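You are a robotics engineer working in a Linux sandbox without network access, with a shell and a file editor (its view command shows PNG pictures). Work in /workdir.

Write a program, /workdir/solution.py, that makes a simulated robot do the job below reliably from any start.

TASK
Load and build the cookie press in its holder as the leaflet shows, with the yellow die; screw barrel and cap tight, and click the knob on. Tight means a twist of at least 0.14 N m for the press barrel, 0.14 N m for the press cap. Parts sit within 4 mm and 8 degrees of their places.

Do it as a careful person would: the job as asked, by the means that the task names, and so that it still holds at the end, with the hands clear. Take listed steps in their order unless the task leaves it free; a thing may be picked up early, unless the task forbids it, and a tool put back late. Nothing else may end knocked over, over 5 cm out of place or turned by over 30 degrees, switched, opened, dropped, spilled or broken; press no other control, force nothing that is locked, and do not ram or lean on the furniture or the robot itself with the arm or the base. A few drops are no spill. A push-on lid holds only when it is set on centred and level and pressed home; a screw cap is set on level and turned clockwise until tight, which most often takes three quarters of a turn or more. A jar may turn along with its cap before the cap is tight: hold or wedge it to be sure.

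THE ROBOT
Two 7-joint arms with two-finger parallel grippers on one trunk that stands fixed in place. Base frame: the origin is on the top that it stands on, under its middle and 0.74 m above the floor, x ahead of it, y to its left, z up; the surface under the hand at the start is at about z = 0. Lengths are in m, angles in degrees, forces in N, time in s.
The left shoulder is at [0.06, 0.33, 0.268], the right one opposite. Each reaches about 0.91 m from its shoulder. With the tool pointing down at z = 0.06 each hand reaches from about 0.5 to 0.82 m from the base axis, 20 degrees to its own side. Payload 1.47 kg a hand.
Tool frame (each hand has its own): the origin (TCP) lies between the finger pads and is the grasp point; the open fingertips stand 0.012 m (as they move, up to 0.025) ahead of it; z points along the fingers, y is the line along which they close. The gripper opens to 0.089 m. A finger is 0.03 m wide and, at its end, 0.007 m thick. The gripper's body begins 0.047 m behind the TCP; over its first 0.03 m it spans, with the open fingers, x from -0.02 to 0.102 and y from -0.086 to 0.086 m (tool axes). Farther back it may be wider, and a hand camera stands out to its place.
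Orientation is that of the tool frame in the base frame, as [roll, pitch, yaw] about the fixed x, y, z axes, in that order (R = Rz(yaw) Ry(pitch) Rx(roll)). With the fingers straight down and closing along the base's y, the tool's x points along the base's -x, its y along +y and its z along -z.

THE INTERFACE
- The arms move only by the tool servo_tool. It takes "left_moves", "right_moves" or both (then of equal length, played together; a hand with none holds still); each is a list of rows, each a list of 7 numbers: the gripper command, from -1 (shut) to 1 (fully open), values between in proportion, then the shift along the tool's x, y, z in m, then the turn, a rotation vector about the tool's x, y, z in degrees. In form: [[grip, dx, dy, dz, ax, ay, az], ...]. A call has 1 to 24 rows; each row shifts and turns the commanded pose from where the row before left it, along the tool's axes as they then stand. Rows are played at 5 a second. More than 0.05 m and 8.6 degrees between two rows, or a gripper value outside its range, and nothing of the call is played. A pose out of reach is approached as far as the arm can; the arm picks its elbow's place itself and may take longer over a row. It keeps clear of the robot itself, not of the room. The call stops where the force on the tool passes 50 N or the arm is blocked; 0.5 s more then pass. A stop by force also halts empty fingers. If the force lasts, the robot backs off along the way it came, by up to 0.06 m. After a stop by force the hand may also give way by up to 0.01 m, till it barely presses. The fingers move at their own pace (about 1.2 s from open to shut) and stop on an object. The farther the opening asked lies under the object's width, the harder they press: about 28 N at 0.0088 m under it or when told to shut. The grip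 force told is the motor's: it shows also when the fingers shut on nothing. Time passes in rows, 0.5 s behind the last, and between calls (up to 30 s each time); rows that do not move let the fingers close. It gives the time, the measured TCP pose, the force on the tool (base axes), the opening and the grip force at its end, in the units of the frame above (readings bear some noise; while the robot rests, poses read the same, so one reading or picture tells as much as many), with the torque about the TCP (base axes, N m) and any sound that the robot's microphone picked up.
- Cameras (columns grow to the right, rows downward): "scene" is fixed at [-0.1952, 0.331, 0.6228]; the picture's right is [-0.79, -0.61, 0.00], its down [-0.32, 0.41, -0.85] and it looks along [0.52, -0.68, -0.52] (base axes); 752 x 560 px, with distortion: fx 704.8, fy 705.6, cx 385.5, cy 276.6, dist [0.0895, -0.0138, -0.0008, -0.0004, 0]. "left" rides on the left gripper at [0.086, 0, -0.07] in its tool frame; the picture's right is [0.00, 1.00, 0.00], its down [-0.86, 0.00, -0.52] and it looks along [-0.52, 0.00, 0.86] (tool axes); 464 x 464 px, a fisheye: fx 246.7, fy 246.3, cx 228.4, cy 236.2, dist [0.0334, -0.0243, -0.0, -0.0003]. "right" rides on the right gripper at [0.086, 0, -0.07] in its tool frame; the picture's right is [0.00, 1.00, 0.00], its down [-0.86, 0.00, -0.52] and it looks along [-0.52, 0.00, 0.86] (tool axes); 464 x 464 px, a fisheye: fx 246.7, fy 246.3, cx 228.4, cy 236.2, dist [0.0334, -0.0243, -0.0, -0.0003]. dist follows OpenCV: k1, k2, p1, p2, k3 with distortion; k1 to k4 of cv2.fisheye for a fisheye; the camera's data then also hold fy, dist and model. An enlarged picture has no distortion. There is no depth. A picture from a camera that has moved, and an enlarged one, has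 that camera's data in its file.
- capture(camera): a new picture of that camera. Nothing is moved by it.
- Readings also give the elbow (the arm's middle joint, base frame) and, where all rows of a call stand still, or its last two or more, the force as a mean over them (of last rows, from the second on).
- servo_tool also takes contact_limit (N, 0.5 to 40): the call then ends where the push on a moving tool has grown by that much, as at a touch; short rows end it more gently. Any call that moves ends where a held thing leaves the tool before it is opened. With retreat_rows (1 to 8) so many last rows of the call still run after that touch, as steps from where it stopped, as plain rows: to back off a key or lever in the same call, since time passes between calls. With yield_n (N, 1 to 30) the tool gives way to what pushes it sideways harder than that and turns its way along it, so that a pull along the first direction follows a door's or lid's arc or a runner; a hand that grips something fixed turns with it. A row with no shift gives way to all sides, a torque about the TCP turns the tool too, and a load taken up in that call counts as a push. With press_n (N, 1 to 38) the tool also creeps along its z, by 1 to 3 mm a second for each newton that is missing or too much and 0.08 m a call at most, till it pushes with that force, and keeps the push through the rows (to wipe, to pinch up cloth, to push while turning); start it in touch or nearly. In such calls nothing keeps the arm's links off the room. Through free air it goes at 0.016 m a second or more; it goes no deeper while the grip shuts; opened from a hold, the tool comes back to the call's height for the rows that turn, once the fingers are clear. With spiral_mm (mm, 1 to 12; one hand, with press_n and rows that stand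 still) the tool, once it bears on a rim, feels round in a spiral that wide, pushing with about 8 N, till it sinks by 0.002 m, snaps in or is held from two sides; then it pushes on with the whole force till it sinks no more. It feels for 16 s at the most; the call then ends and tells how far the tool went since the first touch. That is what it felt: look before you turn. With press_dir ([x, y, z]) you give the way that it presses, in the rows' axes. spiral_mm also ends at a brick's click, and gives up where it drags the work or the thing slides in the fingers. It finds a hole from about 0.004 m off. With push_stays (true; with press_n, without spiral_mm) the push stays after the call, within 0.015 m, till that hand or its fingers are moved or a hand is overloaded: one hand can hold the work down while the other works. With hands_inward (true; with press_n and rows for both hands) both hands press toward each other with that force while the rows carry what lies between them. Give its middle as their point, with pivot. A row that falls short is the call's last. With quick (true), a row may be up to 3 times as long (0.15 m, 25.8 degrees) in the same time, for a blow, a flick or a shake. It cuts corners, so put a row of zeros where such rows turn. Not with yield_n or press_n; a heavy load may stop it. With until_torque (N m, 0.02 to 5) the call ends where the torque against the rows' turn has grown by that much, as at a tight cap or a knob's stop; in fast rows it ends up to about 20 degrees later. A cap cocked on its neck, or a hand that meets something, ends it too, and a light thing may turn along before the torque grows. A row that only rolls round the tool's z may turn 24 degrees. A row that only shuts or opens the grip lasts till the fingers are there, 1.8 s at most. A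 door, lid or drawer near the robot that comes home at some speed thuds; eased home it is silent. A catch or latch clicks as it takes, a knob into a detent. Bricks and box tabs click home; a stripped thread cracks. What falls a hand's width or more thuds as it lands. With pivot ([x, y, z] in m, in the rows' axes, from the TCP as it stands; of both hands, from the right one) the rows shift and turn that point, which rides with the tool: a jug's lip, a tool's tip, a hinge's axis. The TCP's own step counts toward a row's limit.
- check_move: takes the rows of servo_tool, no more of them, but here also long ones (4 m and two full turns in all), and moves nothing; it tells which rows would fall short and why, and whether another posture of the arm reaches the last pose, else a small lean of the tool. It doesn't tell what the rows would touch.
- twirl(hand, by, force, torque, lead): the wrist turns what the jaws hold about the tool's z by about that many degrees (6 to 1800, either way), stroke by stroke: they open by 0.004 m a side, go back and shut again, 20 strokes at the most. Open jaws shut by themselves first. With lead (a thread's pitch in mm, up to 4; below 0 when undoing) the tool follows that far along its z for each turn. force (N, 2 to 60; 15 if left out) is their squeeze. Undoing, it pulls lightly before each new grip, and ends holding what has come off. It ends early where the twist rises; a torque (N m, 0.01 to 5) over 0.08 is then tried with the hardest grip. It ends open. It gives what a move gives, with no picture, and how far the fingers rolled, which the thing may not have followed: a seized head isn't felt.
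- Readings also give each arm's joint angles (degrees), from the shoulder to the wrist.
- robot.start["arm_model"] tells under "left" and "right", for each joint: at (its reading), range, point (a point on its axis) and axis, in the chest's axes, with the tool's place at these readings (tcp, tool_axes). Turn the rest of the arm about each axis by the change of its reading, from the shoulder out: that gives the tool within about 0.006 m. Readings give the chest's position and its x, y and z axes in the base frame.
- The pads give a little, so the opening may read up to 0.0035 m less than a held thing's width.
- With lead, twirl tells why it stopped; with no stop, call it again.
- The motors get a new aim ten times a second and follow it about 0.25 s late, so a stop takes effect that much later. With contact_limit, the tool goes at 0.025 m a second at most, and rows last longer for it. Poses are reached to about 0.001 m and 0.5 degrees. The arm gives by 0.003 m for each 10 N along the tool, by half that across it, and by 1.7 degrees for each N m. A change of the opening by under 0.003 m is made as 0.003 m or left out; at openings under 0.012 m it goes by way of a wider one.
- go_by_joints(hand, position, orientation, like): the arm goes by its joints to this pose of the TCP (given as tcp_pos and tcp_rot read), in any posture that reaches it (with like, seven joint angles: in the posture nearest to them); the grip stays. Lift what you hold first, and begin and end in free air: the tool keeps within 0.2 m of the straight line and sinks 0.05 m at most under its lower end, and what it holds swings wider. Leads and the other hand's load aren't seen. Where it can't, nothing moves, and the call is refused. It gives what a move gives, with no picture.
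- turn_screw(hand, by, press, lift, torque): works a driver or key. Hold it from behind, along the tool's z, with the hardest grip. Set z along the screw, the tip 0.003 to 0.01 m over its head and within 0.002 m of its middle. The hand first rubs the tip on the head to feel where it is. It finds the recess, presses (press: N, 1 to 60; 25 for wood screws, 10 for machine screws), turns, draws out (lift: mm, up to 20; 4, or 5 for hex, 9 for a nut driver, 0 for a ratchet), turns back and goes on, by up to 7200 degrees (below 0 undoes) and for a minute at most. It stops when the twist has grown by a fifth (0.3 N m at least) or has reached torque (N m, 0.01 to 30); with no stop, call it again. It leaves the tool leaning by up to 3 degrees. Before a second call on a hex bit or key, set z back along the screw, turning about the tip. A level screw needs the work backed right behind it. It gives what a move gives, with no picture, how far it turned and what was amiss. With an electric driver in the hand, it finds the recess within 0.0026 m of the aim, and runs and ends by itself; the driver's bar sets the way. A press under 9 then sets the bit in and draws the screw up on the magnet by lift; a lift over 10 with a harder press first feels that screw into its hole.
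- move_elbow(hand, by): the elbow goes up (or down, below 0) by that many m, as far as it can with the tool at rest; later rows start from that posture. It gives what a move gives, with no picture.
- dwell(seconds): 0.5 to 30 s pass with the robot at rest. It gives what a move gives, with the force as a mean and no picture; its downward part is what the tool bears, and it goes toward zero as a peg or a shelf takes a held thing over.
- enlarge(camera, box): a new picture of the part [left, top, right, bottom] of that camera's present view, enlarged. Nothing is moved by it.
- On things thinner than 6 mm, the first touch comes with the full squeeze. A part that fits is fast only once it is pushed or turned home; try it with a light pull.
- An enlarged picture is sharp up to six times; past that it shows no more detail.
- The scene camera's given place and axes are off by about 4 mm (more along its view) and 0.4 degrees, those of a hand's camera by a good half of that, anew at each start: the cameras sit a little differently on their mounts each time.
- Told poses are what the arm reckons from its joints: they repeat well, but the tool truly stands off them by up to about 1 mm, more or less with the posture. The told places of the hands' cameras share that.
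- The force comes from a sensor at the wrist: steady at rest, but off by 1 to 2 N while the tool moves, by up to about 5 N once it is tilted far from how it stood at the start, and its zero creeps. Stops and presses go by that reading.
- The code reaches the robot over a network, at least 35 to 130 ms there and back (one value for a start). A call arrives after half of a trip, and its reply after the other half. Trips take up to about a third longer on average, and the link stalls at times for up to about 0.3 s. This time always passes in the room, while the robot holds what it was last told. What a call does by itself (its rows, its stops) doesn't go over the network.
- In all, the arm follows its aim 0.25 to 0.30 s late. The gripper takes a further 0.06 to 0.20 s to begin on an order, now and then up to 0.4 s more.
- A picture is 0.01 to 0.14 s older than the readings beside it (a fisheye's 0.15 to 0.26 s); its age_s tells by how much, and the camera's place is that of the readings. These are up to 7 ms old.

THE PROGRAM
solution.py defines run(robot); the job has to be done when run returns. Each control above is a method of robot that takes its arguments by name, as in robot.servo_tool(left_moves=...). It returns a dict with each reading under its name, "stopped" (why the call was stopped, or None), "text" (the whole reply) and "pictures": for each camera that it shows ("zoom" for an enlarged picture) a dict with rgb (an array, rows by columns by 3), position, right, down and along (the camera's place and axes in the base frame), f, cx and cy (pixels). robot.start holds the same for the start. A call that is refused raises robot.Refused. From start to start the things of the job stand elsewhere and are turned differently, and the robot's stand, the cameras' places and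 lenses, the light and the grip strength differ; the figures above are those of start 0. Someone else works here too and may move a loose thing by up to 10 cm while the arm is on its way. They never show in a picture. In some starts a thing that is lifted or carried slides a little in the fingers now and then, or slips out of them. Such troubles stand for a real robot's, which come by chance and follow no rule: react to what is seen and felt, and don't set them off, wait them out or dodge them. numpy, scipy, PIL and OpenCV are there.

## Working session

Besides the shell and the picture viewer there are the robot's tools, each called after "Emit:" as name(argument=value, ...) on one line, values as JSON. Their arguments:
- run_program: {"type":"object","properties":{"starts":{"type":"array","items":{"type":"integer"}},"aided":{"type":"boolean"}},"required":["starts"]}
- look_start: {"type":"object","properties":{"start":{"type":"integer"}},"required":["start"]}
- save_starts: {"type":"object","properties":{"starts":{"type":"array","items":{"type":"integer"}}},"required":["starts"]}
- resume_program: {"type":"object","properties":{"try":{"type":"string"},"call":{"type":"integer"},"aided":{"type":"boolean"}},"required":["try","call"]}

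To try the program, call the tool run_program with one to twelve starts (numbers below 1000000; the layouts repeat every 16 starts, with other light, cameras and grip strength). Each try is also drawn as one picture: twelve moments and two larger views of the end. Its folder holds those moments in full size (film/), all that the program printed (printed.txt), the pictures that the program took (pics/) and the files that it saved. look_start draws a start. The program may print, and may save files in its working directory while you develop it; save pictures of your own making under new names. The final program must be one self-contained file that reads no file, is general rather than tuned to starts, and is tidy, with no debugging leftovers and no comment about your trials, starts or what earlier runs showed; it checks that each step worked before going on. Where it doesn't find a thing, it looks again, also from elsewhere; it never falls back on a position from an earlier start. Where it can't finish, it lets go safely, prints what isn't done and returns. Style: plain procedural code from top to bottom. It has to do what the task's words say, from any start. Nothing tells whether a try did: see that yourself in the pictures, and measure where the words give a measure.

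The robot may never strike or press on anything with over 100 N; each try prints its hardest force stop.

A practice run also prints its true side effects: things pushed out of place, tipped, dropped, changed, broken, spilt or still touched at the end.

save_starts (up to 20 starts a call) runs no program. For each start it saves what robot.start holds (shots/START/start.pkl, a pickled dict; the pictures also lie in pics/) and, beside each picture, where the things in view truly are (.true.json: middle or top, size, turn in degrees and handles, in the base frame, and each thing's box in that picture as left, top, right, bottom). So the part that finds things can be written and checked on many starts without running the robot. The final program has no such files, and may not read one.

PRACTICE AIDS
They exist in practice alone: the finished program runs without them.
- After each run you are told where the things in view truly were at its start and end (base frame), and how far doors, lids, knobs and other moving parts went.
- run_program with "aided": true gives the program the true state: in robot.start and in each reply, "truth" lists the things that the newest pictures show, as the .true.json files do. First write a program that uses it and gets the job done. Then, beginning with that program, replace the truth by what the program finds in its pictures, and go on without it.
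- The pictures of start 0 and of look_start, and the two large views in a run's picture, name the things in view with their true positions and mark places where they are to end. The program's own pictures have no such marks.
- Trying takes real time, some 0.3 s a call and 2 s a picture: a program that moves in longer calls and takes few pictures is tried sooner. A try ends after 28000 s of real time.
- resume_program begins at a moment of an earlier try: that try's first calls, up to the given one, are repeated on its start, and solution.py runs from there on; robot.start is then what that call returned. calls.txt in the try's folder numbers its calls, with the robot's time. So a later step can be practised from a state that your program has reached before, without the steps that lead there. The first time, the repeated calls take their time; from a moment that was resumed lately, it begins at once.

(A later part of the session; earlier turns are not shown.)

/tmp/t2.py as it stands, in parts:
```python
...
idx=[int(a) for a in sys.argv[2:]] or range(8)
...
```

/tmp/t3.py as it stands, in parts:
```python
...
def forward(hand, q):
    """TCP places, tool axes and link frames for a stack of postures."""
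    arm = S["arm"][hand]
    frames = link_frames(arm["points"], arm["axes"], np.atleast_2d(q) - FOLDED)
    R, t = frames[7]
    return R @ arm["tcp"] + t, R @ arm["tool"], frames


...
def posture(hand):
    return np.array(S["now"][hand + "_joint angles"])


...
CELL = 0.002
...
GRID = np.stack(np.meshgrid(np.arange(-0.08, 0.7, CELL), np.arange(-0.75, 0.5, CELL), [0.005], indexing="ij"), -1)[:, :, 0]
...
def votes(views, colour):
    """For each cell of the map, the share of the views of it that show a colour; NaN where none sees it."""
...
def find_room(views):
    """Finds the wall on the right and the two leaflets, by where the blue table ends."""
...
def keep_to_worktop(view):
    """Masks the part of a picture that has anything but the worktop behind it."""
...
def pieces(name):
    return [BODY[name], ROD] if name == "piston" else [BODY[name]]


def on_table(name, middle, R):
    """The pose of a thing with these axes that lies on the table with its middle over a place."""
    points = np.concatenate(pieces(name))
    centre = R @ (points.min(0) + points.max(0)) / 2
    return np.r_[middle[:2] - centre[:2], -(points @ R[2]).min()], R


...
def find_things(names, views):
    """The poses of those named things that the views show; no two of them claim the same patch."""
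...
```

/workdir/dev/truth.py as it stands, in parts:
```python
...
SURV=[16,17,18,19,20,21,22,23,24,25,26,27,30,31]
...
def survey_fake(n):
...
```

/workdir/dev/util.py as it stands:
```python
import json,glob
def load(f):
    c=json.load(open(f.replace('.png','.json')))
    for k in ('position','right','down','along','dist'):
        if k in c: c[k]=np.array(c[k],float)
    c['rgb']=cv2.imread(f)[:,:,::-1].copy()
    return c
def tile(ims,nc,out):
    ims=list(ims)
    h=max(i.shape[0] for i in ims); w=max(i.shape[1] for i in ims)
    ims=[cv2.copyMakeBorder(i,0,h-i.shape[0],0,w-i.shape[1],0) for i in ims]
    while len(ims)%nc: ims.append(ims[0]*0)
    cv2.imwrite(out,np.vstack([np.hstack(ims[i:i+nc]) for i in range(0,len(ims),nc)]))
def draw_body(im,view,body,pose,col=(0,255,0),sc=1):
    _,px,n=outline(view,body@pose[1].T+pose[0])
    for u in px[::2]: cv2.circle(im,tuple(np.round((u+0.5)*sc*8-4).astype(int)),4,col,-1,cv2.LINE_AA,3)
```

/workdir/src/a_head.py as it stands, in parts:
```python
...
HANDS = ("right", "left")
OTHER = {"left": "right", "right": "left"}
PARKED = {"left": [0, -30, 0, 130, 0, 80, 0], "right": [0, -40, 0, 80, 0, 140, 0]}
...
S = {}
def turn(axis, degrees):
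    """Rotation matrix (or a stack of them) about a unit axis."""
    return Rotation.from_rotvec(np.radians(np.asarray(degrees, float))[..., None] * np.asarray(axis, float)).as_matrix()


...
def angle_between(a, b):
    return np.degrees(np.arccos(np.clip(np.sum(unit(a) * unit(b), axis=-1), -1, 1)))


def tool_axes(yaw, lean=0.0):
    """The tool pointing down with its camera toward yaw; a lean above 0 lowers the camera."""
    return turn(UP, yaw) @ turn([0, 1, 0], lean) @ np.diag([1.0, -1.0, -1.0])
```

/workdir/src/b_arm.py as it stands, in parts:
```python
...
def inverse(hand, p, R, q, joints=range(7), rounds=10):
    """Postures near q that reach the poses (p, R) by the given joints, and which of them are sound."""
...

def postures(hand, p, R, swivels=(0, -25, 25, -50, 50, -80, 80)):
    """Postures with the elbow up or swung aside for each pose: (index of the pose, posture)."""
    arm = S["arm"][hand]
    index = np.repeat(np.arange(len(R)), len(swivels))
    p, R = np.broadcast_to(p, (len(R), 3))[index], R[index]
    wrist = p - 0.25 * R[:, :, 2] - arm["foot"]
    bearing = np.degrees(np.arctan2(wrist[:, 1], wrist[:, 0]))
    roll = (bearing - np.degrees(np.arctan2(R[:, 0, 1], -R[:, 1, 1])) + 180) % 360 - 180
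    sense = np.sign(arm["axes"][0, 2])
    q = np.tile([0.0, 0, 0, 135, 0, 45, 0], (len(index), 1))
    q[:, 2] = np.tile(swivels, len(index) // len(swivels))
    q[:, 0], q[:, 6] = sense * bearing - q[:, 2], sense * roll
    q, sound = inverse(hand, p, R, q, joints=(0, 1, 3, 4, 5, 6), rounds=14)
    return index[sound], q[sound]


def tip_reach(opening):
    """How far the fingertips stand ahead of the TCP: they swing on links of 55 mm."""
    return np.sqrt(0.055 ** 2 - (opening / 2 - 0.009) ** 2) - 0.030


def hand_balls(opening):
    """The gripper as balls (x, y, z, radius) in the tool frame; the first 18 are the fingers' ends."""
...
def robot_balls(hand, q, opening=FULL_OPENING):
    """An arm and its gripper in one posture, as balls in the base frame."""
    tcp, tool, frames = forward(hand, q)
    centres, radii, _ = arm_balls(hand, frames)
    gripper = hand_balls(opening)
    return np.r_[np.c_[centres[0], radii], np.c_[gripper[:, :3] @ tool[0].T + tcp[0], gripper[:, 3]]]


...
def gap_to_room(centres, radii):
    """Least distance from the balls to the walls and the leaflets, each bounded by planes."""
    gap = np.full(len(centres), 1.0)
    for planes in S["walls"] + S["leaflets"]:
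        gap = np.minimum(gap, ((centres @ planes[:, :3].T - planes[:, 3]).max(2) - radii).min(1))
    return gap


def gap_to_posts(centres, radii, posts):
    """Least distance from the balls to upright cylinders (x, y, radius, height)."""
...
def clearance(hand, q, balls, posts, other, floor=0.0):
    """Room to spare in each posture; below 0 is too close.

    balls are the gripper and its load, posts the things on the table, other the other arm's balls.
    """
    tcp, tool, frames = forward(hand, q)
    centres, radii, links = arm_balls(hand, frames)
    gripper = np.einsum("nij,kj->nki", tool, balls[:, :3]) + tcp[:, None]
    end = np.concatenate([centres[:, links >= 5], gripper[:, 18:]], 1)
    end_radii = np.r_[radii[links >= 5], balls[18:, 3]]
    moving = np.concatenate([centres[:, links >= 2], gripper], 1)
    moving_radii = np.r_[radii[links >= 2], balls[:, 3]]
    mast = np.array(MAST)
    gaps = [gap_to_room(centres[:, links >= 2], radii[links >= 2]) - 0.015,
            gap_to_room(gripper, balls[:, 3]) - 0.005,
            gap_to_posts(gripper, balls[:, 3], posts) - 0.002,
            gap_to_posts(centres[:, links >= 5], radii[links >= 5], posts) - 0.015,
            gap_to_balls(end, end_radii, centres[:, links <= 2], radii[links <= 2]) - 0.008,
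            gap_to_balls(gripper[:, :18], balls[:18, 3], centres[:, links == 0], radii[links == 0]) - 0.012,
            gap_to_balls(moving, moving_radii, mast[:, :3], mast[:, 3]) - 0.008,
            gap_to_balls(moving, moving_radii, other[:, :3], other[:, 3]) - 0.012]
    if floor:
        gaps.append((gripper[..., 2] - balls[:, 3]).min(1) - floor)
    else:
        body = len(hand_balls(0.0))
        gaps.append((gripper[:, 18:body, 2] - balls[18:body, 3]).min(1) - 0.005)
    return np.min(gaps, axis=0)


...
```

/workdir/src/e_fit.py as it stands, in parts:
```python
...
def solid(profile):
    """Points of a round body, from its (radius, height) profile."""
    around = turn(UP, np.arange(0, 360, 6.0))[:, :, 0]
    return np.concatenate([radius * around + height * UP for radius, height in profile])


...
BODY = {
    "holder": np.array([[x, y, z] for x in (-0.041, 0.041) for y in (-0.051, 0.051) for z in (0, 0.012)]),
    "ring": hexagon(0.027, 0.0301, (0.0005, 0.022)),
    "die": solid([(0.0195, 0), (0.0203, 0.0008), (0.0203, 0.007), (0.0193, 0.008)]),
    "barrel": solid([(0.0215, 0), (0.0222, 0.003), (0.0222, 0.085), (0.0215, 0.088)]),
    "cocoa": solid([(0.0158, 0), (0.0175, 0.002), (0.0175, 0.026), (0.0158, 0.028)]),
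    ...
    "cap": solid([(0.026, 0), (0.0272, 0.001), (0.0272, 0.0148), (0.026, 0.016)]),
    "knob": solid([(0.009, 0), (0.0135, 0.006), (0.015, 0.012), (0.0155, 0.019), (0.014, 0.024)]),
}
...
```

View /workdir/v/a.png

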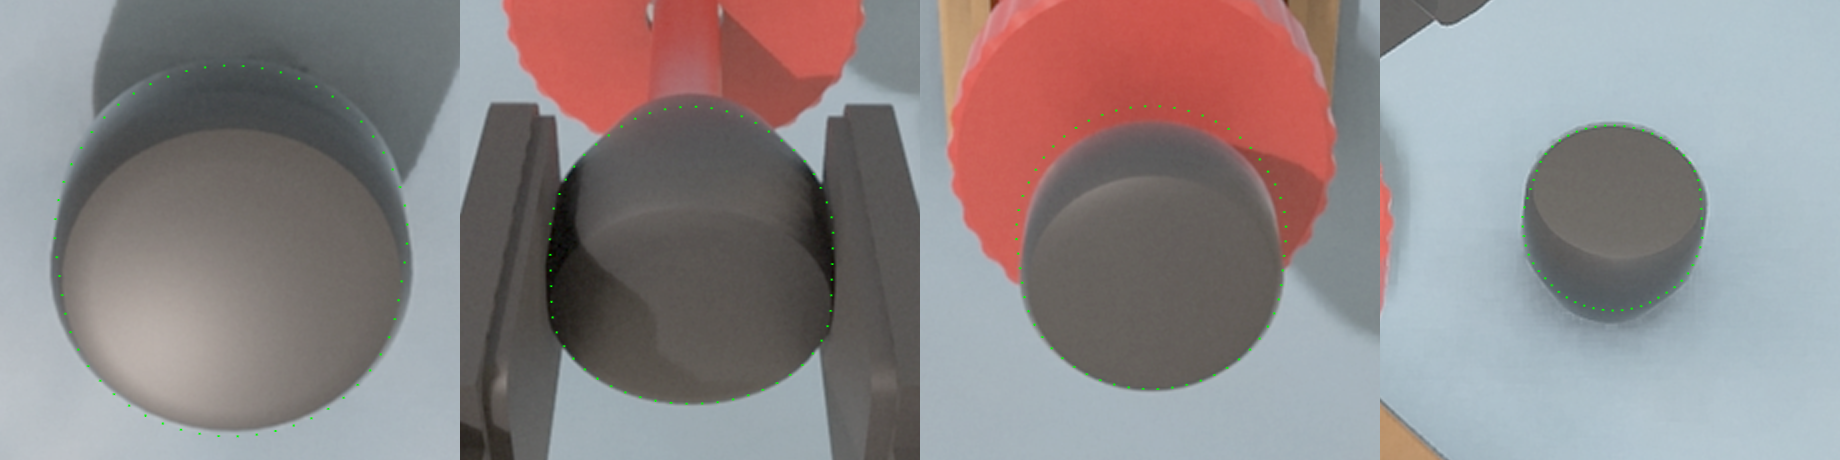

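```bash
cd /workdir; python3 - <<'E'
s=open('src/e_fit.py').read()
s=s.replace('''solid([(0.009, 0), (0.0135, 0.006), (0.015, 0.012), (0.0155, 0.019), (0.014, 0.024)])''','''solid([(0.008, 0), (0.0132, 0.0055), (0.0158, 0.0105), (0.016, 0.0135), (0.0143, 0.024)])''')
open('src/e_fit.py','w').write(s)
s=open('src/b_arm.py').read()
s=s.replace('''            gap_to_posts(centres[:, links >= 5], radii[links >= 5], posts) - 0.015,
''','''            gap_to_posts(centres[:, links >= 4], radii[links >= 4], posts) - 0.015,
            (centres[:, links >= 4, 2] - radii[links >= 4]).min(1) - 0.03,
''')
s=s.replace('''def postures(hand, p, R, swivels=(0, -25, 25, -50, 50, -80, 80)):''','''def postures(hand, p, R, swivels=SWIVELS):''')
open('src/b_arm.py','w').write(s)
s=open('src/a_head.py').read()
s=s.replace('''UP = np''','''SWIVELS = (0, -25, 25, -50, 50, -80, 80)
UP = np''')
open('src/a_head.py','w').write(s)
E
cat > src/g_plan.py <<'E'


# ---------------------------------------------------------------- what stands on the table

# The parts in the leaflet's order. For each: its width in the jaws, the opening to ask for, the stretch of
# its axis that the pads may cover, and how high up on it the fingertips are when it is taken for fitting.
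GRIP = {"ring": (0.054, 0.0, (0.003, 0.021), 0.0115), "die": (0.0408, 0.0, (0.001, 0.007), 0.003),
        "barrel": (0.0452, 0.0, (0.034, 0.054), 0.055), "cocoa": (0.034, 0.030, (0.003, 0.025), 0.017),
        "vanilla": (0.034, 0.030, (0.003, 0.025), 0.017), "piston": (0.010, 0.0, (0.035, 0.06), 0.05),
        "cap": (0.054, 0.0, (0.002, 0.015), 0.002), "knob": (0.0315, 0.0, (0.010, 0.020), 0.005)}
# The height of each part's underside in the finished press.
SEAT = {"ring": 0.012, "die": 0.016, "barrel": 0.025, "cocoa": 0.024, "vanilla": 0.052, "piston": 0.080,
        "cap": 0.103, "knob": 0.141}
HOVER = 0.105
JAW_PLAY = 0.016


def part_balls(name, pose):
    """A part as balls along its axis."""
    balls = []
    for points in pieces(name):
        radius, low, high = np.linalg.norm(points[:, :2], axis=1).max(), points[:, 2].min(), points[:, 2].max()
        count = int((high - low) / 0.02) + 1
        step = (high - low) / count
        balls += [(*(pose[0] + pose[1][:, 2] * z), np.hypot(radius, step / 2)) for z in low + step * (np.arange(count) + 0.5)]
    return np.array(balls)


def part_posts(name, pose):
    """A part as upright cylinders (x, y, radius, height)."""
    if abs(pose[1][2, 2]) > 0.9:
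        return [(*pose[0][:2], np.linalg.norm(points[:, :2], axis=1).max(), (points @ pose[1][2]).max() + pose[0][2])
                for points in pieces(name)]
    return [(x, y, radius, z + radius) for x, y, z, radius in part_balls(name, pose)]


def seated(name, hand="right"):
    """A part's pose in the finished press, as a hand reckons it."""
    x, y, yaw = S["holder"][hand]
    return np.array([x, y, SEAT[name]]), turn(UP, yaw + 30)


def press_posts():
    """The holder and what has been built in it."""
    x, y, yaw = S["holder"]["right"]
    plate = [(*([x, y] + turn(UP, yaw)[:2, :2] @ [a, b]), 0.03, 0.014) for a in (-0.02, 0.02) for b in (-0.03, 0.03)]
    return plate + [(x, y, 0.04, 0.021)] + [post for name in S["built"] for post in part_posts(name, seated(name))]


def loose_posts(without=None):
    return S["clutter"] + [post for name, pose in S["things"].items() if name != without for post in part_posts(name, pose)]


def all_posts(without=None):
    return (press_posts() if S["holder"] else []) + loose_posts(without)


def find_clutter(views):
    """Covers with posts whatever else stands on the worktop."""
    known = gap_to_posts(GRID.reshape(-1, 1, 3), np.zeros(1), all_posts()).reshape(GRID.shape[:2]) < 0.012
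    other = ndimage.binary_opening((votes(views, "table") + votes(views, "dark") < 0.4) & ~known, iterations=2)
    depth = ndimage.distance_transform_edt(ndimage.binary_fill_holes(other)) * CELL
    posts = []
    while depth.max() > 0.005:
        cell = np.unravel_index(np.argmax(depth), depth.shape)
        posts.append((*GRID[cell][:2], depth[cell] + 0.003, 0.032))
        depth[np.linalg.norm(GRID - GRID[cell], axis=2) < depth[cell] + 0.005] = 0
    return posts


# ---------------------------------------------------------------- planning

def resting_arm(hand):
    """The other arm as it will stand while this hand works."""
    return S["helper"] if S["helper"] is not None else robot_balls(OTHER[hand], PARKED[OTHER[hand]])


def ways_down(hand, p, R, width, posts, rises=(0, 0.05, HOVER), swivels=SWIVELS):
    """The ways to tool poses from straight above, best first: [(merit, index of the pose, posture on top)]."""
    p = np.broadcast_to(p, (len(R), 3))
    index, q = postures(hand, p + rises[0] * UP, R, swivels)
    room = np.full(len(q), 0.012)
    for rise in rises:
        if not len(q):
            return []
        q, sound = inverse(hand, p[index] + rise * UP, R[index], q)
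        room = np.minimum(room, clearance(hand, q, hand_balls(width), posts, resting_arm(hand)))
        sound &= room > 0
        index, q, room = index[sound], q[sound], room[sound]
    merit = room - 4e-5 * np.abs(q[:, 2]) - 4e-6 * np.abs(q - posture(hand)).sum(1) - 1e-4 * angle_between(R[index, :, 2], -UP)
    return [(merit[k], index[k], q[k]) for k in np.argsort(-merit)]


def heading(vector):
    return np.degrees(np.arctan2(vector[1], vector[0]))


def is_upright(pose):
    return pose[1][2, 2] > 0.9


def grasp_yaws(name, pose):
    """The tool's yaws at which the jaws close squarely on a part."""
    if abs(pose[1][2, 2]) < 0.9:
        return heading(pose[1][:, 2]) + np.array([0.0, 180.0])
    return heading(pose[1][:, 0]) + np.arange(0.0, 360, 60 if name == "ring" else 15)


def grasp_point(name, pose, R, tilt):
    """The TCP's place at which the pads cover a part best; the fingertips stay off the table, also when
    the part is set down again after a tilt about the jaws' line. None if there is no such place."""
    width, _, stretch, _ = GRIP[name]
    tip, middle = tip_reach(width), np.mean(stretch)
    axis = np.linspace(*stretch, 7)[:, None] * (R.T @ pose[1][:, 2]) - middle * (R.T @ pose[1][:, 2])
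    shifts = np.array([[x, 0, z] for x in np.arange(-0.012, 0.0125, 0.002) for z in np.arange(-0.03, -0.005, 0.001)])
    on_pad = axis - shifts[:, None]
    depth = np.minimum(0.015 - np.abs(on_pad[..., 0]), tip - on_pad[..., 2])
    cover = np.clip(depth, 0, 0.005).mean(1) - 0.01 * np.linalg.norm(shifts - [0, 0, 0.01 - tip], axis=1)
    for swing in (np.eye(3), turn(-R[:, 1], tilt)):
        origin, axes = on_table(name, pose[0], swing @ pose[1])
        up = (swing @ R)[2]
        cover[origin[2] + middle * axes[2, 2] + shifts @ up + tip * up[2] - 0.015 * abs(up[0]) < 0.002] = -1
    return pose[0] + middle * pose[1][:, 2] + R @ shifts[np.argmax(cover)] if cover.max() > 0.0007 else None


def plan_grasps(name, pose, grasps, hands):
    """The ways to take a part by grasps (p, R, tilt to come), best first."""
    plans = []
    for hand in hands if grasps else ():
        p, R, tilts = (np.array(column) for column in zip(*grasps))
        for merit, k, q in ways_down(hand, p, R, GRIP[name][0] + JAW_PLAY, all_posts(without=name)):
            plans.append({"merit": merit + 0.003 * (hand == S["active"]), "hand": hand, "q": q, "tilt": tilts[k],
                          "hold": (R[k].T @ (pose[0] - p[k]), R[k].T @ pose[1])})
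    return sorted(plans, key=lambda plan: -plan["merit"])


def plan_fitting_grasps(name, pose, hands):
    """The ways to take an upright part from straight above, as it is held for fitting."""
    p = pose[0] + (GRIP[name][3] + tip_reach(GRIP[name][0])) * UP
    return plan_grasps(name, pose, [(p, tool_axes(yaw), 0.0) for yaw in grasp_yaws(name, pose) if is_upright(pose)], hands)


def plan_moving_grasps(name, pose, righting):
    """The ways to take a part so as to set it down elsewhere; when righting, a quarter turn nearer to upright."""
    grasps = []
    for yaw in grasp_yaws(name, pose):
        slant = np.degrees(np.arctan2(pose[1][:, 2] @ turn(UP, yaw)[:, 0], pose[1][2, 2]))
        either_way = name in ("barrel", "cocoa", "vanilla") or abs(slant) > 135
        for tilt in (0.0,) if not righting else (90.0, -90.0) if either_way else (-slant,):
            for lean in np.arange(-60.0, 61, 7.5 if righting else 15):
                R = tool_axes(yaw, lean)
                p = grasp_point(name, pose, R, tilt) if abs(lean + tilt) <= 60 else None
                if p is not None:
                    grasps.append((p, R, tilt))
    return plan_grasps(name, pose, grasps, HANDS)


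def free_spots(name):
    """Places with room round them, well away from the walls and the arms' feet, best first."""
    cells = GRID[::5, ::5][S["worktop"][::5, ::5]]
    points = cells[:, None]
    room = np.minimum(gap_to_posts(points, np.zeros(1), all_posts(without=name)), gap_to_room(points, np.zeros(1)) - 0.04)
    for foot in [S["arm"][hand]["foot"] for hand in HANDS] + [np.zeros(3)]:
        room = np.minimum(room, np.linalg.norm(cells - foot, axis=1) - 0.13)
    away = np.linalg.norm(cells[:, :2] - S["holder"]["right"][:2], axis=1)
    merit = np.where((room > 0.04) & (cells[:, 0] > 0.12), np.minimum(room, 0.07) - 0.05 * away, -1)
    spots = []
    while merit.max() > -1 and len(spots) < 14:
        spots.append(cells[np.argmax(merit)])
        merit[np.linalg.norm(cells - spots[-1], axis=1) < 0.045] = -1
    return spots


def plan_set_down(hand, name, hold, lean, suits):
    """A way to set a held part on a free spot with the tool at this lean, in a pose that suits."""
    R = np.array([tool_axes(yaw, lean) for yaw in np.arange(0.0, 360, 20)])
    for spot in free_spots(name):
        poses = [on_table(name, spot, axes @ hold[1]) for axes in R]
        p = np.array([pose[0] for pose in poses]) - R @ hold[0]
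        for _, k, q in ways_down(hand, p, R, GRIP[name][0] + JAW_PLAY, all_posts(without=name))[:1]:
            if suits(poses[k]):
                return {"q": q, "p": p[k], "R": R[k], "pose": poses[k]}
    return None


def lean_of(R):
    return np.degrees(np.arctan2(-R[2, 0], -R[2, 2]))


def plan_staging(name, suits):
    """A grasp and a set-down that bring a part nearer to standing upright in a pose that suits."""
    pose = S["things"][name]
    for righting in (False,) if is_upright(pose) else (True, False):
        tried = set()
        for plan in plan_moving_grasps(name, pose, righting):
            lean = lean_of(pose[1] @ plan["hold"][1].T) + plan["tilt"]
            if (plan["hand"], round(lean)) not in tried:
                tried.add((plan["hand"], round(lean)))
                down = plan_set_down(plan["hand"], name, plan["hold"], lean,
                                     lambda new: abs(new[1][2, 2]) < 0.9 or suits(on_table(name, new[0], np.eye(3))))
                if down:
                    return plan, down
    return None, None
E
cat > dev/t4.py <<'E'
exec(open('/workdir/dev/truth.py').read())
def setup(n):
    views=survey_fake(n); find_room(views); views=[keep_to_worktop(v) for v in views]
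    P=find_things(list(BODY),views); h=P.pop('holder')
    S.update(things=P,built=[],clutter=[],helper=None,active='right',random=np.random.default_rng(0),headroom=0.095)
    S['holder']={k:np.r_[h[0][:2],heading(h[1][:,0])] for k in HANDS}
    S['clutter']=find_clutter(views); return views
if __name__=='__main__':
  ims=[]
  for n in SURV:
    views=setup(n); s='%d clutter %d: '%(n,len(S['clutter']))
    im=np.zeros(GRID.shape[:2]+(3,),np.uint8); im[S['worktop']]=(120,80,40); im[...,1]=np.nan_to_num(votes(views,'table'))*120
    for col,ps in (((255,255,255),all_posts()),((0,0,255),S['clutter'])):
        for x,y,r,h in ps: cv2.circle(im,(int((y+.75)/CELL),int((x+.08)/CELL)),int(r/CELL),col,1)
    for sp in free_spots('barrel'): cv2.circle(im,(int((sp[1]+.75)/CELL),int((sp[0]+.08)/CELL)),2,(0,255,255),-1)
    ims.append(im[::-1,::-1])
    t0=time.time()
    for name in GRIP:
        pl=plan_fitting_grasps(name,S['things'][name],HANDS)
        if pl: s+=' %s %s%.0f'%(name,pl[0]['hand'][0],pl[0]['merit']*1000)
        else:
            a,b=plan_staging(name,lambda p:bool(plan_fitting_grasps(name,p,HANDS)))
            if a is None: s+=' %s NONE'%name
            else: s+=' %s[%s%.0f l%.0f>%.0f at %.2f,%.2f]'%(name.upper(),a['hand'][0],a['merit']*1000,lean_of(S['things'][name][1]@a['hold'][1].T),lean_of(b['R']),*b['pose'][0][:2])
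        S['things'].pop(name); S['built'].append(name)
    print(s,'%.1fs'%(time.time()-t0),flush=True)
  tile(ims[:9],3,'v/a.png')
E
cat src/[a-g]_*.py dev/t4.py > /tmp/t4.py; time python3 /tmp/t4.py
```

```text
16 clutter 23:  ring l2 die r14 BARREL[r11 l30>-60 at 0.31,-0.32] cocoa l10 vanilla r14 piston r14 cap r14 KNOB[r11 l30>30 at 0.21,-0.19] 1.2s
17 clutter 19:  ring r13 die r14 BARREL[r9 l-38>53 at 0.21,-0.14] COCOA[r11 l30>30 at 0.21,-0.14] vanilla l10 PISTON[r11 l30>30 at 0.21,-0.19] cap r14 knob r14 2.0s
18 clutter 22:  RING[r11 l30>30 at 0.22,-0.21] die r14 BARREL[r11 l30>-60 at 0.22,-0.21] cocoa r14 vanilla r14 PISTON[r11 l30>30 at 0.33,-0.42] cap r10 knob r14 1.5s
19 clutter 20:  ring r14 die r14 BARREL[r10 l30>-60 at 0.22,-0.21] COCOA[r11 l30>30 at 0.22,-0.21] vanilla r14 piston r14 cap r14 KNOB[r11 l30>30 at 0.33,-0.42] 1.9s
20 clutter 18:  ring r12 die r14 BARREL[r-0 l30>-60 at 0.21,-0.19] cocoa r14 vanilla r14 piston r14 CAP[r10 l30>30 at 0.21,-0.19] knob r14 1.2s
21 clutter 19:  ring r13 DIE[l7 l15>15 at 0.21,-0.19] BARREL[r10 l-38>53 at 0.21,-0.19] cocoa r14 vanilla r14 piston r14 cap r14 knob r14 1.3s
22 clutter 21:  ring r14 die r14 BARREL[r10 l30>-60 at 0.27,-0.28] cocoa l7 VANILLA[r11 l30>30 at 0.16,-0.14] piston r13 cap r14 knob r14 1.7s
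23 clutter 24:  RING[r11 l30>30 at 0.39,-0.07] die NONE barrel NONE cocoa r14 vanilla r14 piston r14 cap r13 KNOB[r12 l15>15 at 0.21,-0.19] 1.6s
24 clutter 20:  ring r12 die r14 BARREL[r10 l30>-60 at 0.30,-0.31] cocoa r14 vanilla r14 piston l9 cap r2 KNOB[r11 l15>15 at 0.27,-0.32] 1.6s
25 clutter 18:  ring r14 die r14 barrel r14 cocoa r14 vanilla r13 piston r14 cap r14 knob r14 0.8s
26 clutter 21:  ring r11 die NONE BARREL[r10 l-38>53 at 0.30,-0.02] cocoa l5 vanilla r13 piston r13 cap r8 knob r10 1.3s
27 clutter 18:  ring l10 die r14 BARREL[r9 l-38>53 at 0.16,-0.15] cocoa r14 vanilla l7 piston r14 cap r14 KNOB[r11 l30>30 at 0.16,-0.15] 1.8s
30 clutter 21:  ring l10 die r13 barrel NONE cocoa r13 VANILLA[r10 l30>30 at 0.28,-0.27] piston r14 cap r13 knob l7 1.3s
31 clutter 19:  ring l-0 die r14 BARREL[r11 l30>-60 at 0.21,-0.19] cocoa r14 VANILLA[r11 l30>30 at 0.21,-0.19] piston r14 cap r13 KNOB[r7 l30>30 at 0.21,-0.19] 1.7s
real	1m1.269s
user	1m3.389s
sys	0m1.414s
```

View /workdir/v/a.png

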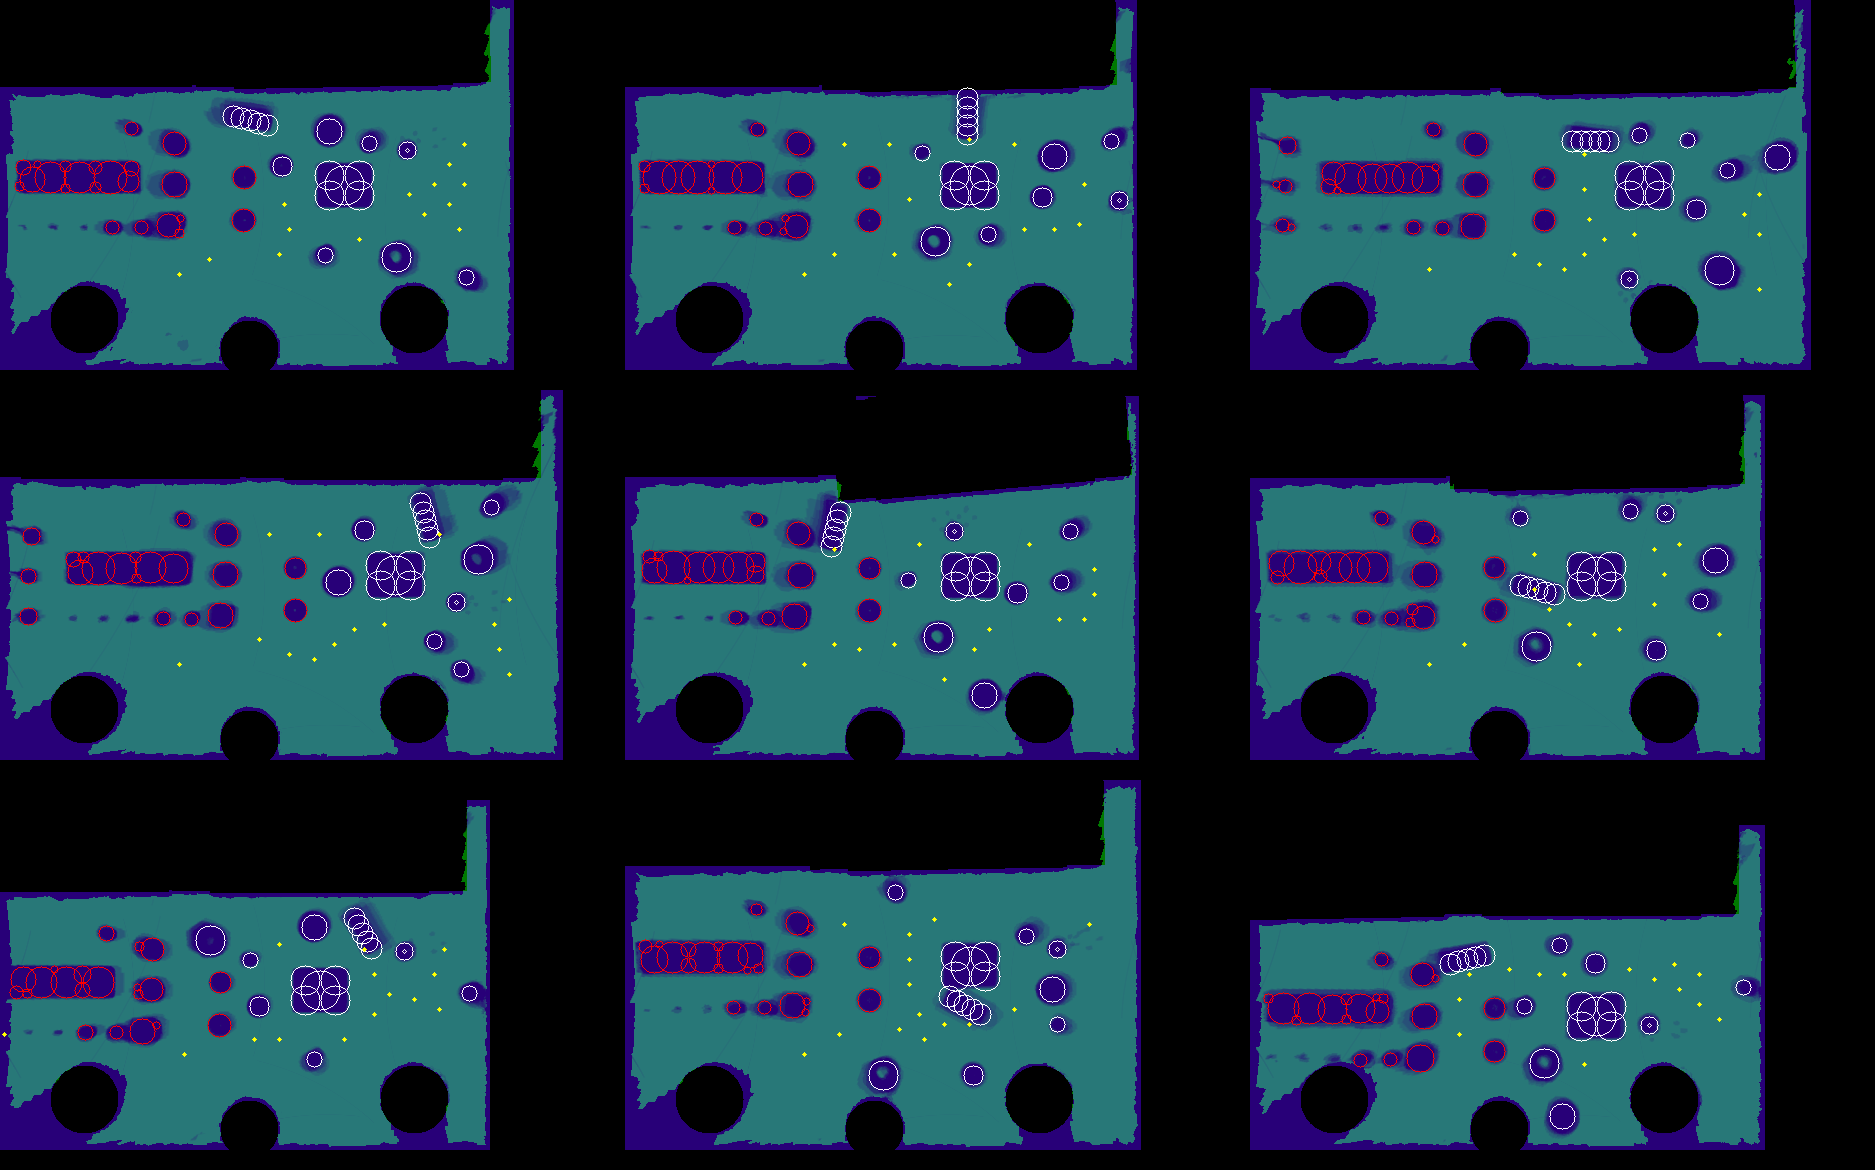

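```bash
cd /workdir; python3 - <<'E'
s=open('src/b_arm.py').read()
s=s.replace('''    return np.min(gaps, axis=0)
''','''    S['gaps'] = np.array(gaps)  # DEBUG
    return np.min(gaps, axis=0)
''')
open('src/b_arm.py','w').write(s)
E
cat > dev/t5.py <<'E'
exec(open('/workdir/dev/t4.py').read().split("if __name__")[0])
NAMES='arm-room grip-room grip-posts arm-posts arm-floor self fingers-foot mast other floor'.split()
for n,name in ((23,'die'),(26,'die'),(23,'barrel'),(30,'barrel')):
    setup(n)
    for m in GRIP:
        if m==name: break
        S['things'].pop(m); S['built'].append(m)
    pose=S['things'][name]; print(n,name,pose[0])
    for hand in HANDS:
        for lean in (0,15,-15,30,-30,45,-45):
            G=[(grasp_point(name,pose,tool_axes(y,lean),0.),tool_axes(y,lean),y) for y in grasp_yaws(name,pose)]
            G=[g for g in G if g[0] is not None]
            if not G: print(hand,lean,'no cover'); continue
            p,R,Y=(np.array(c) for c in zip(*G)); idx,q=postures(hand,p,R)
            if not len(q): print(hand,lean,'no ik'); continue
            gs=[]
            for rise in (0,.05,.105):
                q,ok=inverse(hand,p[idx]+rise*UP,R[idx],q); clearance(hand,q,hand_balls(GRIP[name][0]+JAW_PLAY),all_posts(name),resting_arm(hand)); gs.append(np.where(ok,S['gaps'],-1))
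            gs=np.min(gs,0); k=np.argmax(gs.min(0)); print('  ',hand,lean,'yaw %.0f'%Y[idx[k]],'%.1f'%(gs[:,k].min()*1000),NAMES[np.argmin(gs[:,k])],np.round(q[k]))
E
cat src/[a-g]_*.py dev/t5.py > /tmp/t5.py; time python3 /tmp/t5.py
```

```text
23 die [ 0.1096 -0.1974  0.    ]
right 0 no ik
   right 15 yaw 105 -53.3 arm-room [135. -87. -50. 169. -44. 108.  23.]
   right -15 yaw 285 -53.5 arm-room [ 135.  -87.  -50.  169.  -45.  108. -157.]
right 30 no cover
right -30 no cover
right 45 no cover
right -45 no cover
   left 0 yaw 105 -32.2 other [  57.   20.   30.  111.  -13.   52. -162.]
   left 15 yaw 45 -18.9 other [ 53.  15.  30. 120.   8.  38. 121.]
   left -15 yaw 285 -11.7 other [159.  69. -93. 119.  79.  70. -36.]
left 30 no cover
left -30 no cover
left 45 no cover
left -45 no cover
26 die [ 0.0625 -0.1772  0.    ]
right 0 no ik
   right 15 yaw 150 -22.6 arm-room [161. -89. -49. 169. -49. 111.   3.]
   right -15 yaw 315 -22.8 arm-room [ 158.  -85.  -51.  168.  -47.  107. -166.]
right 30 no cover
right -30 no cover
right 45 no cover
right -45 no cover
   left 0 yaw 45 -30.2 other [158.  65. -91. 111.  66.  82.  93.]
   left 15 yaw 90 -16.4 other [  12.   66.   94.  124.  -79.   69. -132.]
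   left -15 yaw 210 -11.7 other [ 157.   62.  -92.  117.   78.   85. -110.]
left 30 no cover
left -30 no cover
left 45 no cover
left -45 no cover
23 barrel [ 0.2269 -0.2177  0.0222]
   right 0 yaw 240 -2.0 grip-posts [  3. -51.  37. 166.  32.  63. 133.]
   right 15 yaw 60 -2.4 grip-posts [ 43. -26.   0. 156.  -5.  65. -15.]
   right -15 yaw 240 -2.4 grip-posts [  1. -34.  40. 155.  16.  67. 146.]
   right 30 yaw 60 -3.3 grip-posts [ 19. -12.  26. 144.  -3.  76. -15.]
   right -30 yaw 240 -3.3 grip-posts [ 152.   35. -109.  143.   18.   80.  142.]
   right 45 yaw 60 -5.5 floor [-13.   7.  62. 133. -13.  89.  -3.]
   right -45 yaw 240 -5.1 grip-posts [109.   7. -62. 133.  -5.  87. 167.]
   left 0 yaw 240 -2.0 grip-posts [  8.  66.  90. 102. -67.  85. -11.]
   left 15 yaw 240 -2.3 grip-posts [ 52.  30.  28.  93. -25.  73. -32.]
   left -15 yaw 60 -2.3 grip-posts [ 32.  41.  56.  92. -42.  81. 158.]
   left 30 yaw 240 -1.0 other [ 38.  72.  85.  73. -77. 121. -12.]
   left -30 yaw 240 -3.3 grip-posts [-14.  81.  93. 121. -73.  59. -16.]
   left 45 yaw 60 -5.5 floor [  9.  20.  53. 128.  56.  29.  69.]
   left -45 yaw 240 -5.1 grip-posts [   9.   20.   53.  128.   56.   29. -111.]
30 barrel [ 0.3414 -0.0489  0.0222]
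   right 0 yaw -90 -1.9 grip-posts [ 147.   36. -110.  143.   40.   58.   99.]
   right 15 yaw 90 -4.7 grip-posts [ 73.  -4. -26. 135. -14.  60. -35.]
   right -15 yaw -90 -4.7 grip-posts [107.  -8. -60. 135. -19.  61. 149.]
   right 30 yaw -90 -7.1 grip-posts [  7. -21.  22. 157.  56.  42.  76.]
   right -30 yaw -90 -7.1 grip-posts [110.  13. -61. 125.  -9.  71. 142.]
   right 45 yaw -90 -10.2 grip-posts [-30. -26.  48. 158.  81.  62.  50.]
   right -45 yaw 90 -10.2 grip-posts [ -30.  -26.   48.  158.   81.   62. -130.]
   left 0 yaw 90 -1.9 grip-posts [ 85.  15. -30. 116.  10.  52. 140.]
   left 15 yaw 90 -4.7 grip-posts [ 60.   6.  -6. 129.  17.  34. 131.]
   left -15 yaw -90 -4.7 grip-posts [ 60.   6.  -6. 129.  17.  34. -49.]
   left 30 yaw 90 -7.1 grip-posts [ 86.   4. -33. 136.  53.  24.  98.]
   left -30 yaw -90 -7.1 grip-posts [ 86.   4. -33. 136.  53.  24. -82.]
   left 45 yaw 90 -10.2 grip-posts [-25.  16.  80. 139.  80.  12.  63.]
   left -45 yaw -90 -10.2 grip-posts [  50.    3.    1.  138.   90.   26. -119.]
real	0m13.393s
user	0m14.162s
sys	0m0.402s
```

```bash
cd /workdir; python3 - <<'E'
s=open('src/g_plan.py').read()
s=s.replace("for z in np.arange(-0.03, -0.005, 0.001)])","for z in np.arange(-0.03, -0.005, 0.0005)])")
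open('src/g_plan.py','w').write(s)
E
cat > dev/t5.py <<'E'
exec(open('/workdir/dev/t4.py').read().split("if __name__")[0])
setup(16); S['things']={}; print(S['arm']['right']['range'])
foot=S['arm']['right']['foot']
for parked in ([0,-40,0,80,0,140,0],[90,0,-90,50,0,110,0],[150,0,-150,50,0,110,0],[130,25,-130,65,0,110,0],[165,40,-165,80,0,140,0],[-60,-25,60,65,0,110,0]):
    PARKED['right']=parked; b=robot_balls('right',parked); tcp=forward('right',parked)[0][0]
    print(parked,'tcp',tcp,'xmin %.2f ymin %.2f'%((b[:,0]-b[:,3]).min(),(b[:,1]-b[:,3]).min()))
    for r in (0.11,0.135,0.16):
        s='  r %.3f '%r
        for a in range(-75,121,15):
            pose=(foot+r*turn(UP,float(a))[:,0],np.eye(3))
            pl=plan_moving_grasps('die',pose,False)
            s+='%4d:%s'%(a,'---- ' if not pl else '%s%+03.0f '%(pl[0]['hand'][0],min((abs(lean_of(p['hold'][1].T)) for p in pl))))
        print(s,flush=True)
E
cat src/[a-g]_*.py dev/t5.py > /tmp/t5.py; time python3 /tmp/t5.py
```

```text
[[-175.  175.]
 [-116.  118.]
 [-175.  175.]
 [  -3.  181.]
 [-175.  175.]
 [ -95.  178.]
 [-175.  175.]]
[0, -40, 0, 80, 0, 140, 0] tcp [ 0.1487 -0.3298  0.5916] xmin -0.15 ymin -0.46
  r 0.110  -75:----  -60:r+30  -45:r+30  -30:r+30  -15:r+15    0:r+15   15:r+15   30:r+15   45:r+30   60:r+30   75:r+30   90:r+30  105:r+30  120:r+30 
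  r 0.135  -75:----  -60:r+30  -45:r+30  -30:r+15  -15:r+15    0:r+15   15:r+00   30:r+00   45:r+15   60:r+30   75:r+30   90:r+30  105:r+15  120:r+30 
  r 0.160  -75:----  -60:----  -45:r+15  -30:r+15  -15:r+15    0:r+00   15:r+00   30:r+00   45:r+00   60:r+15   75:r+30   90:r+15  105:r+15  120:r+15 
[90, 0, -90, 50, 0, 110, 0] tcp [ 0.4809 -0.3298  0.6345] xmin -0.07 ymin -0.46
  r 0.110  -75:----  -60:r+30  -45:r+30  -30:r+30  -15:r+15    0:r+15   15:r+15   30:r+15   45:r+15   60:r+15   75:r+15   90:r+15  105:r+15  120:r+15 
  r 0.135  -75:----  -60:r+30  -45:r+30  -30:r+15  -15:r+15    0:r+00   15:r+00   30:r+00   45:r+00   60:r+00   75:r+00   90:r+00  105:r+00  120:r+00 
  r 0.160  -75:----  -60:----  -45:r+15  -30:r+15  -15:r+15    0:r+00   15:r+00   30:r+00   45:r+00   60:r+00   75:r+00   90:r+00  105:r+00  120:r+00 
[150, 0, -150, 50, 0, 110, 0] tcp [ 0.4808 -0.3298  0.6345] xmin -0.03 ymin -0.46
  r 0.110  -75:----  -60:r+30  -45:r+30  -30:r+30  -15:r+15    0:r+15   15:r+15   30:r+15   45:r+15   60:r+15   75:r+15   90:r+15  105:r+15  120:r+15 
  r 0.135  -75:----  -60:r+30  -45:r+30  -30:r+15  -15:r+15    0:r+00   15:r+00   30:r+00   45:r+00   60:r+00   75:r+00   90:r+00  105:r+00  120:r+00 
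  r 0.160  -75:----  -60:----  -45:r+15  -30:r+15  -15:r+15    0:r+00   15:r+00   30:r+00   45:r+00   60:r+00   75:r+00   90:r+00  105:r+00  120:r+00 
[130, 25, -130, 65, 0, 110, 0] tcp [ 0.3978 -0.2231  0.6276] xmin -0.08 ymin -0.43
  r 0.110  -75:----  -60:r+30  -45:r+30  -30:r+30  -15:r+15    0:r+15   15:r+15   30:r+15   45:r+15   60:r+15   75:r+15   90:r+15  105:r+15  120:r+15 
  r 0.135  -75:----  -60:r+30  -45:r+30  -30:r+15  -15:r+15    0:r+00   15:r+00   30:r+00   45:r+00   60:r+00   75:r+00   90:r+15  105:r+15  120:r+15 
  r 0.160  -75:----  -60:----  -45:r+15  -30:r+15  -15:r+15    0:r+00   15:r+00   30:r+00   45:r+00   60:r+00   75:r+00   90:r+00  105:r+00  120:r+15 
[165, 40, -165, 80, 0, 140, 0] tcp [ 0.1571 -0.2819  0.5854] xmin -0.14 ymin -0.45
  r 0.110  -75:----  -60:r+30  -45:r+30  -30:r+30  -15:r+15    0:r+15   15:r+15   30:r+15   45:r+15   60:r+15   75:r+15   90:r+15  105:r+15  120:r+15 
  r 0.135  -75:----  -60:r+30  -45:r+30  -30:r+15  -15:r+15    0:r+00   15:r+00   30:r+00   45:r+00   60:r+00   75:r+00   90:r+00  105:r+00  120:r+15 
  r 0.160  -75:----  -60:----  -45:r+15  -30:r+15  -15:r+15    0:r+00   15:r+00   30:r+00   45:r+00   60:r+00   75:r+00   90:r+00  105:r+00  120:r+00 
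[-60, -25, 60, 65, 0, 110, 0] tcp [ 0.4205 -0.2142  0.6019] xmin -0.03 ymin -0.38
  r 0.110  -75:----  -60:r+30  -45:r+30  -30:r+30  -15:r+30    0:r+30   15:r+30   30:r+30   45:r+30   60:r+30   75:r+30   90:r+30  105:r+15  120:r+15 
  r 0.135  -75:----  -60:r+30  -45:r+30  -30:r+30  -15:r+30    0:r+30   15:r+30   30:r+30   45:r+30   60:r+30   75:r+15   90:r+15  105:r+15  120:r+15 
  r 0.160  -75:----  -60:----  -45:r+15  -30:r+15  -15:r+15    0:r+15   15:r+15   30:r+15   45:r+15   60:r+15   75:r+15   90:r+15  105:r+15  120:r+15 
real	1m6.553s
user	1m6.610s
sys	0m0.271s
```

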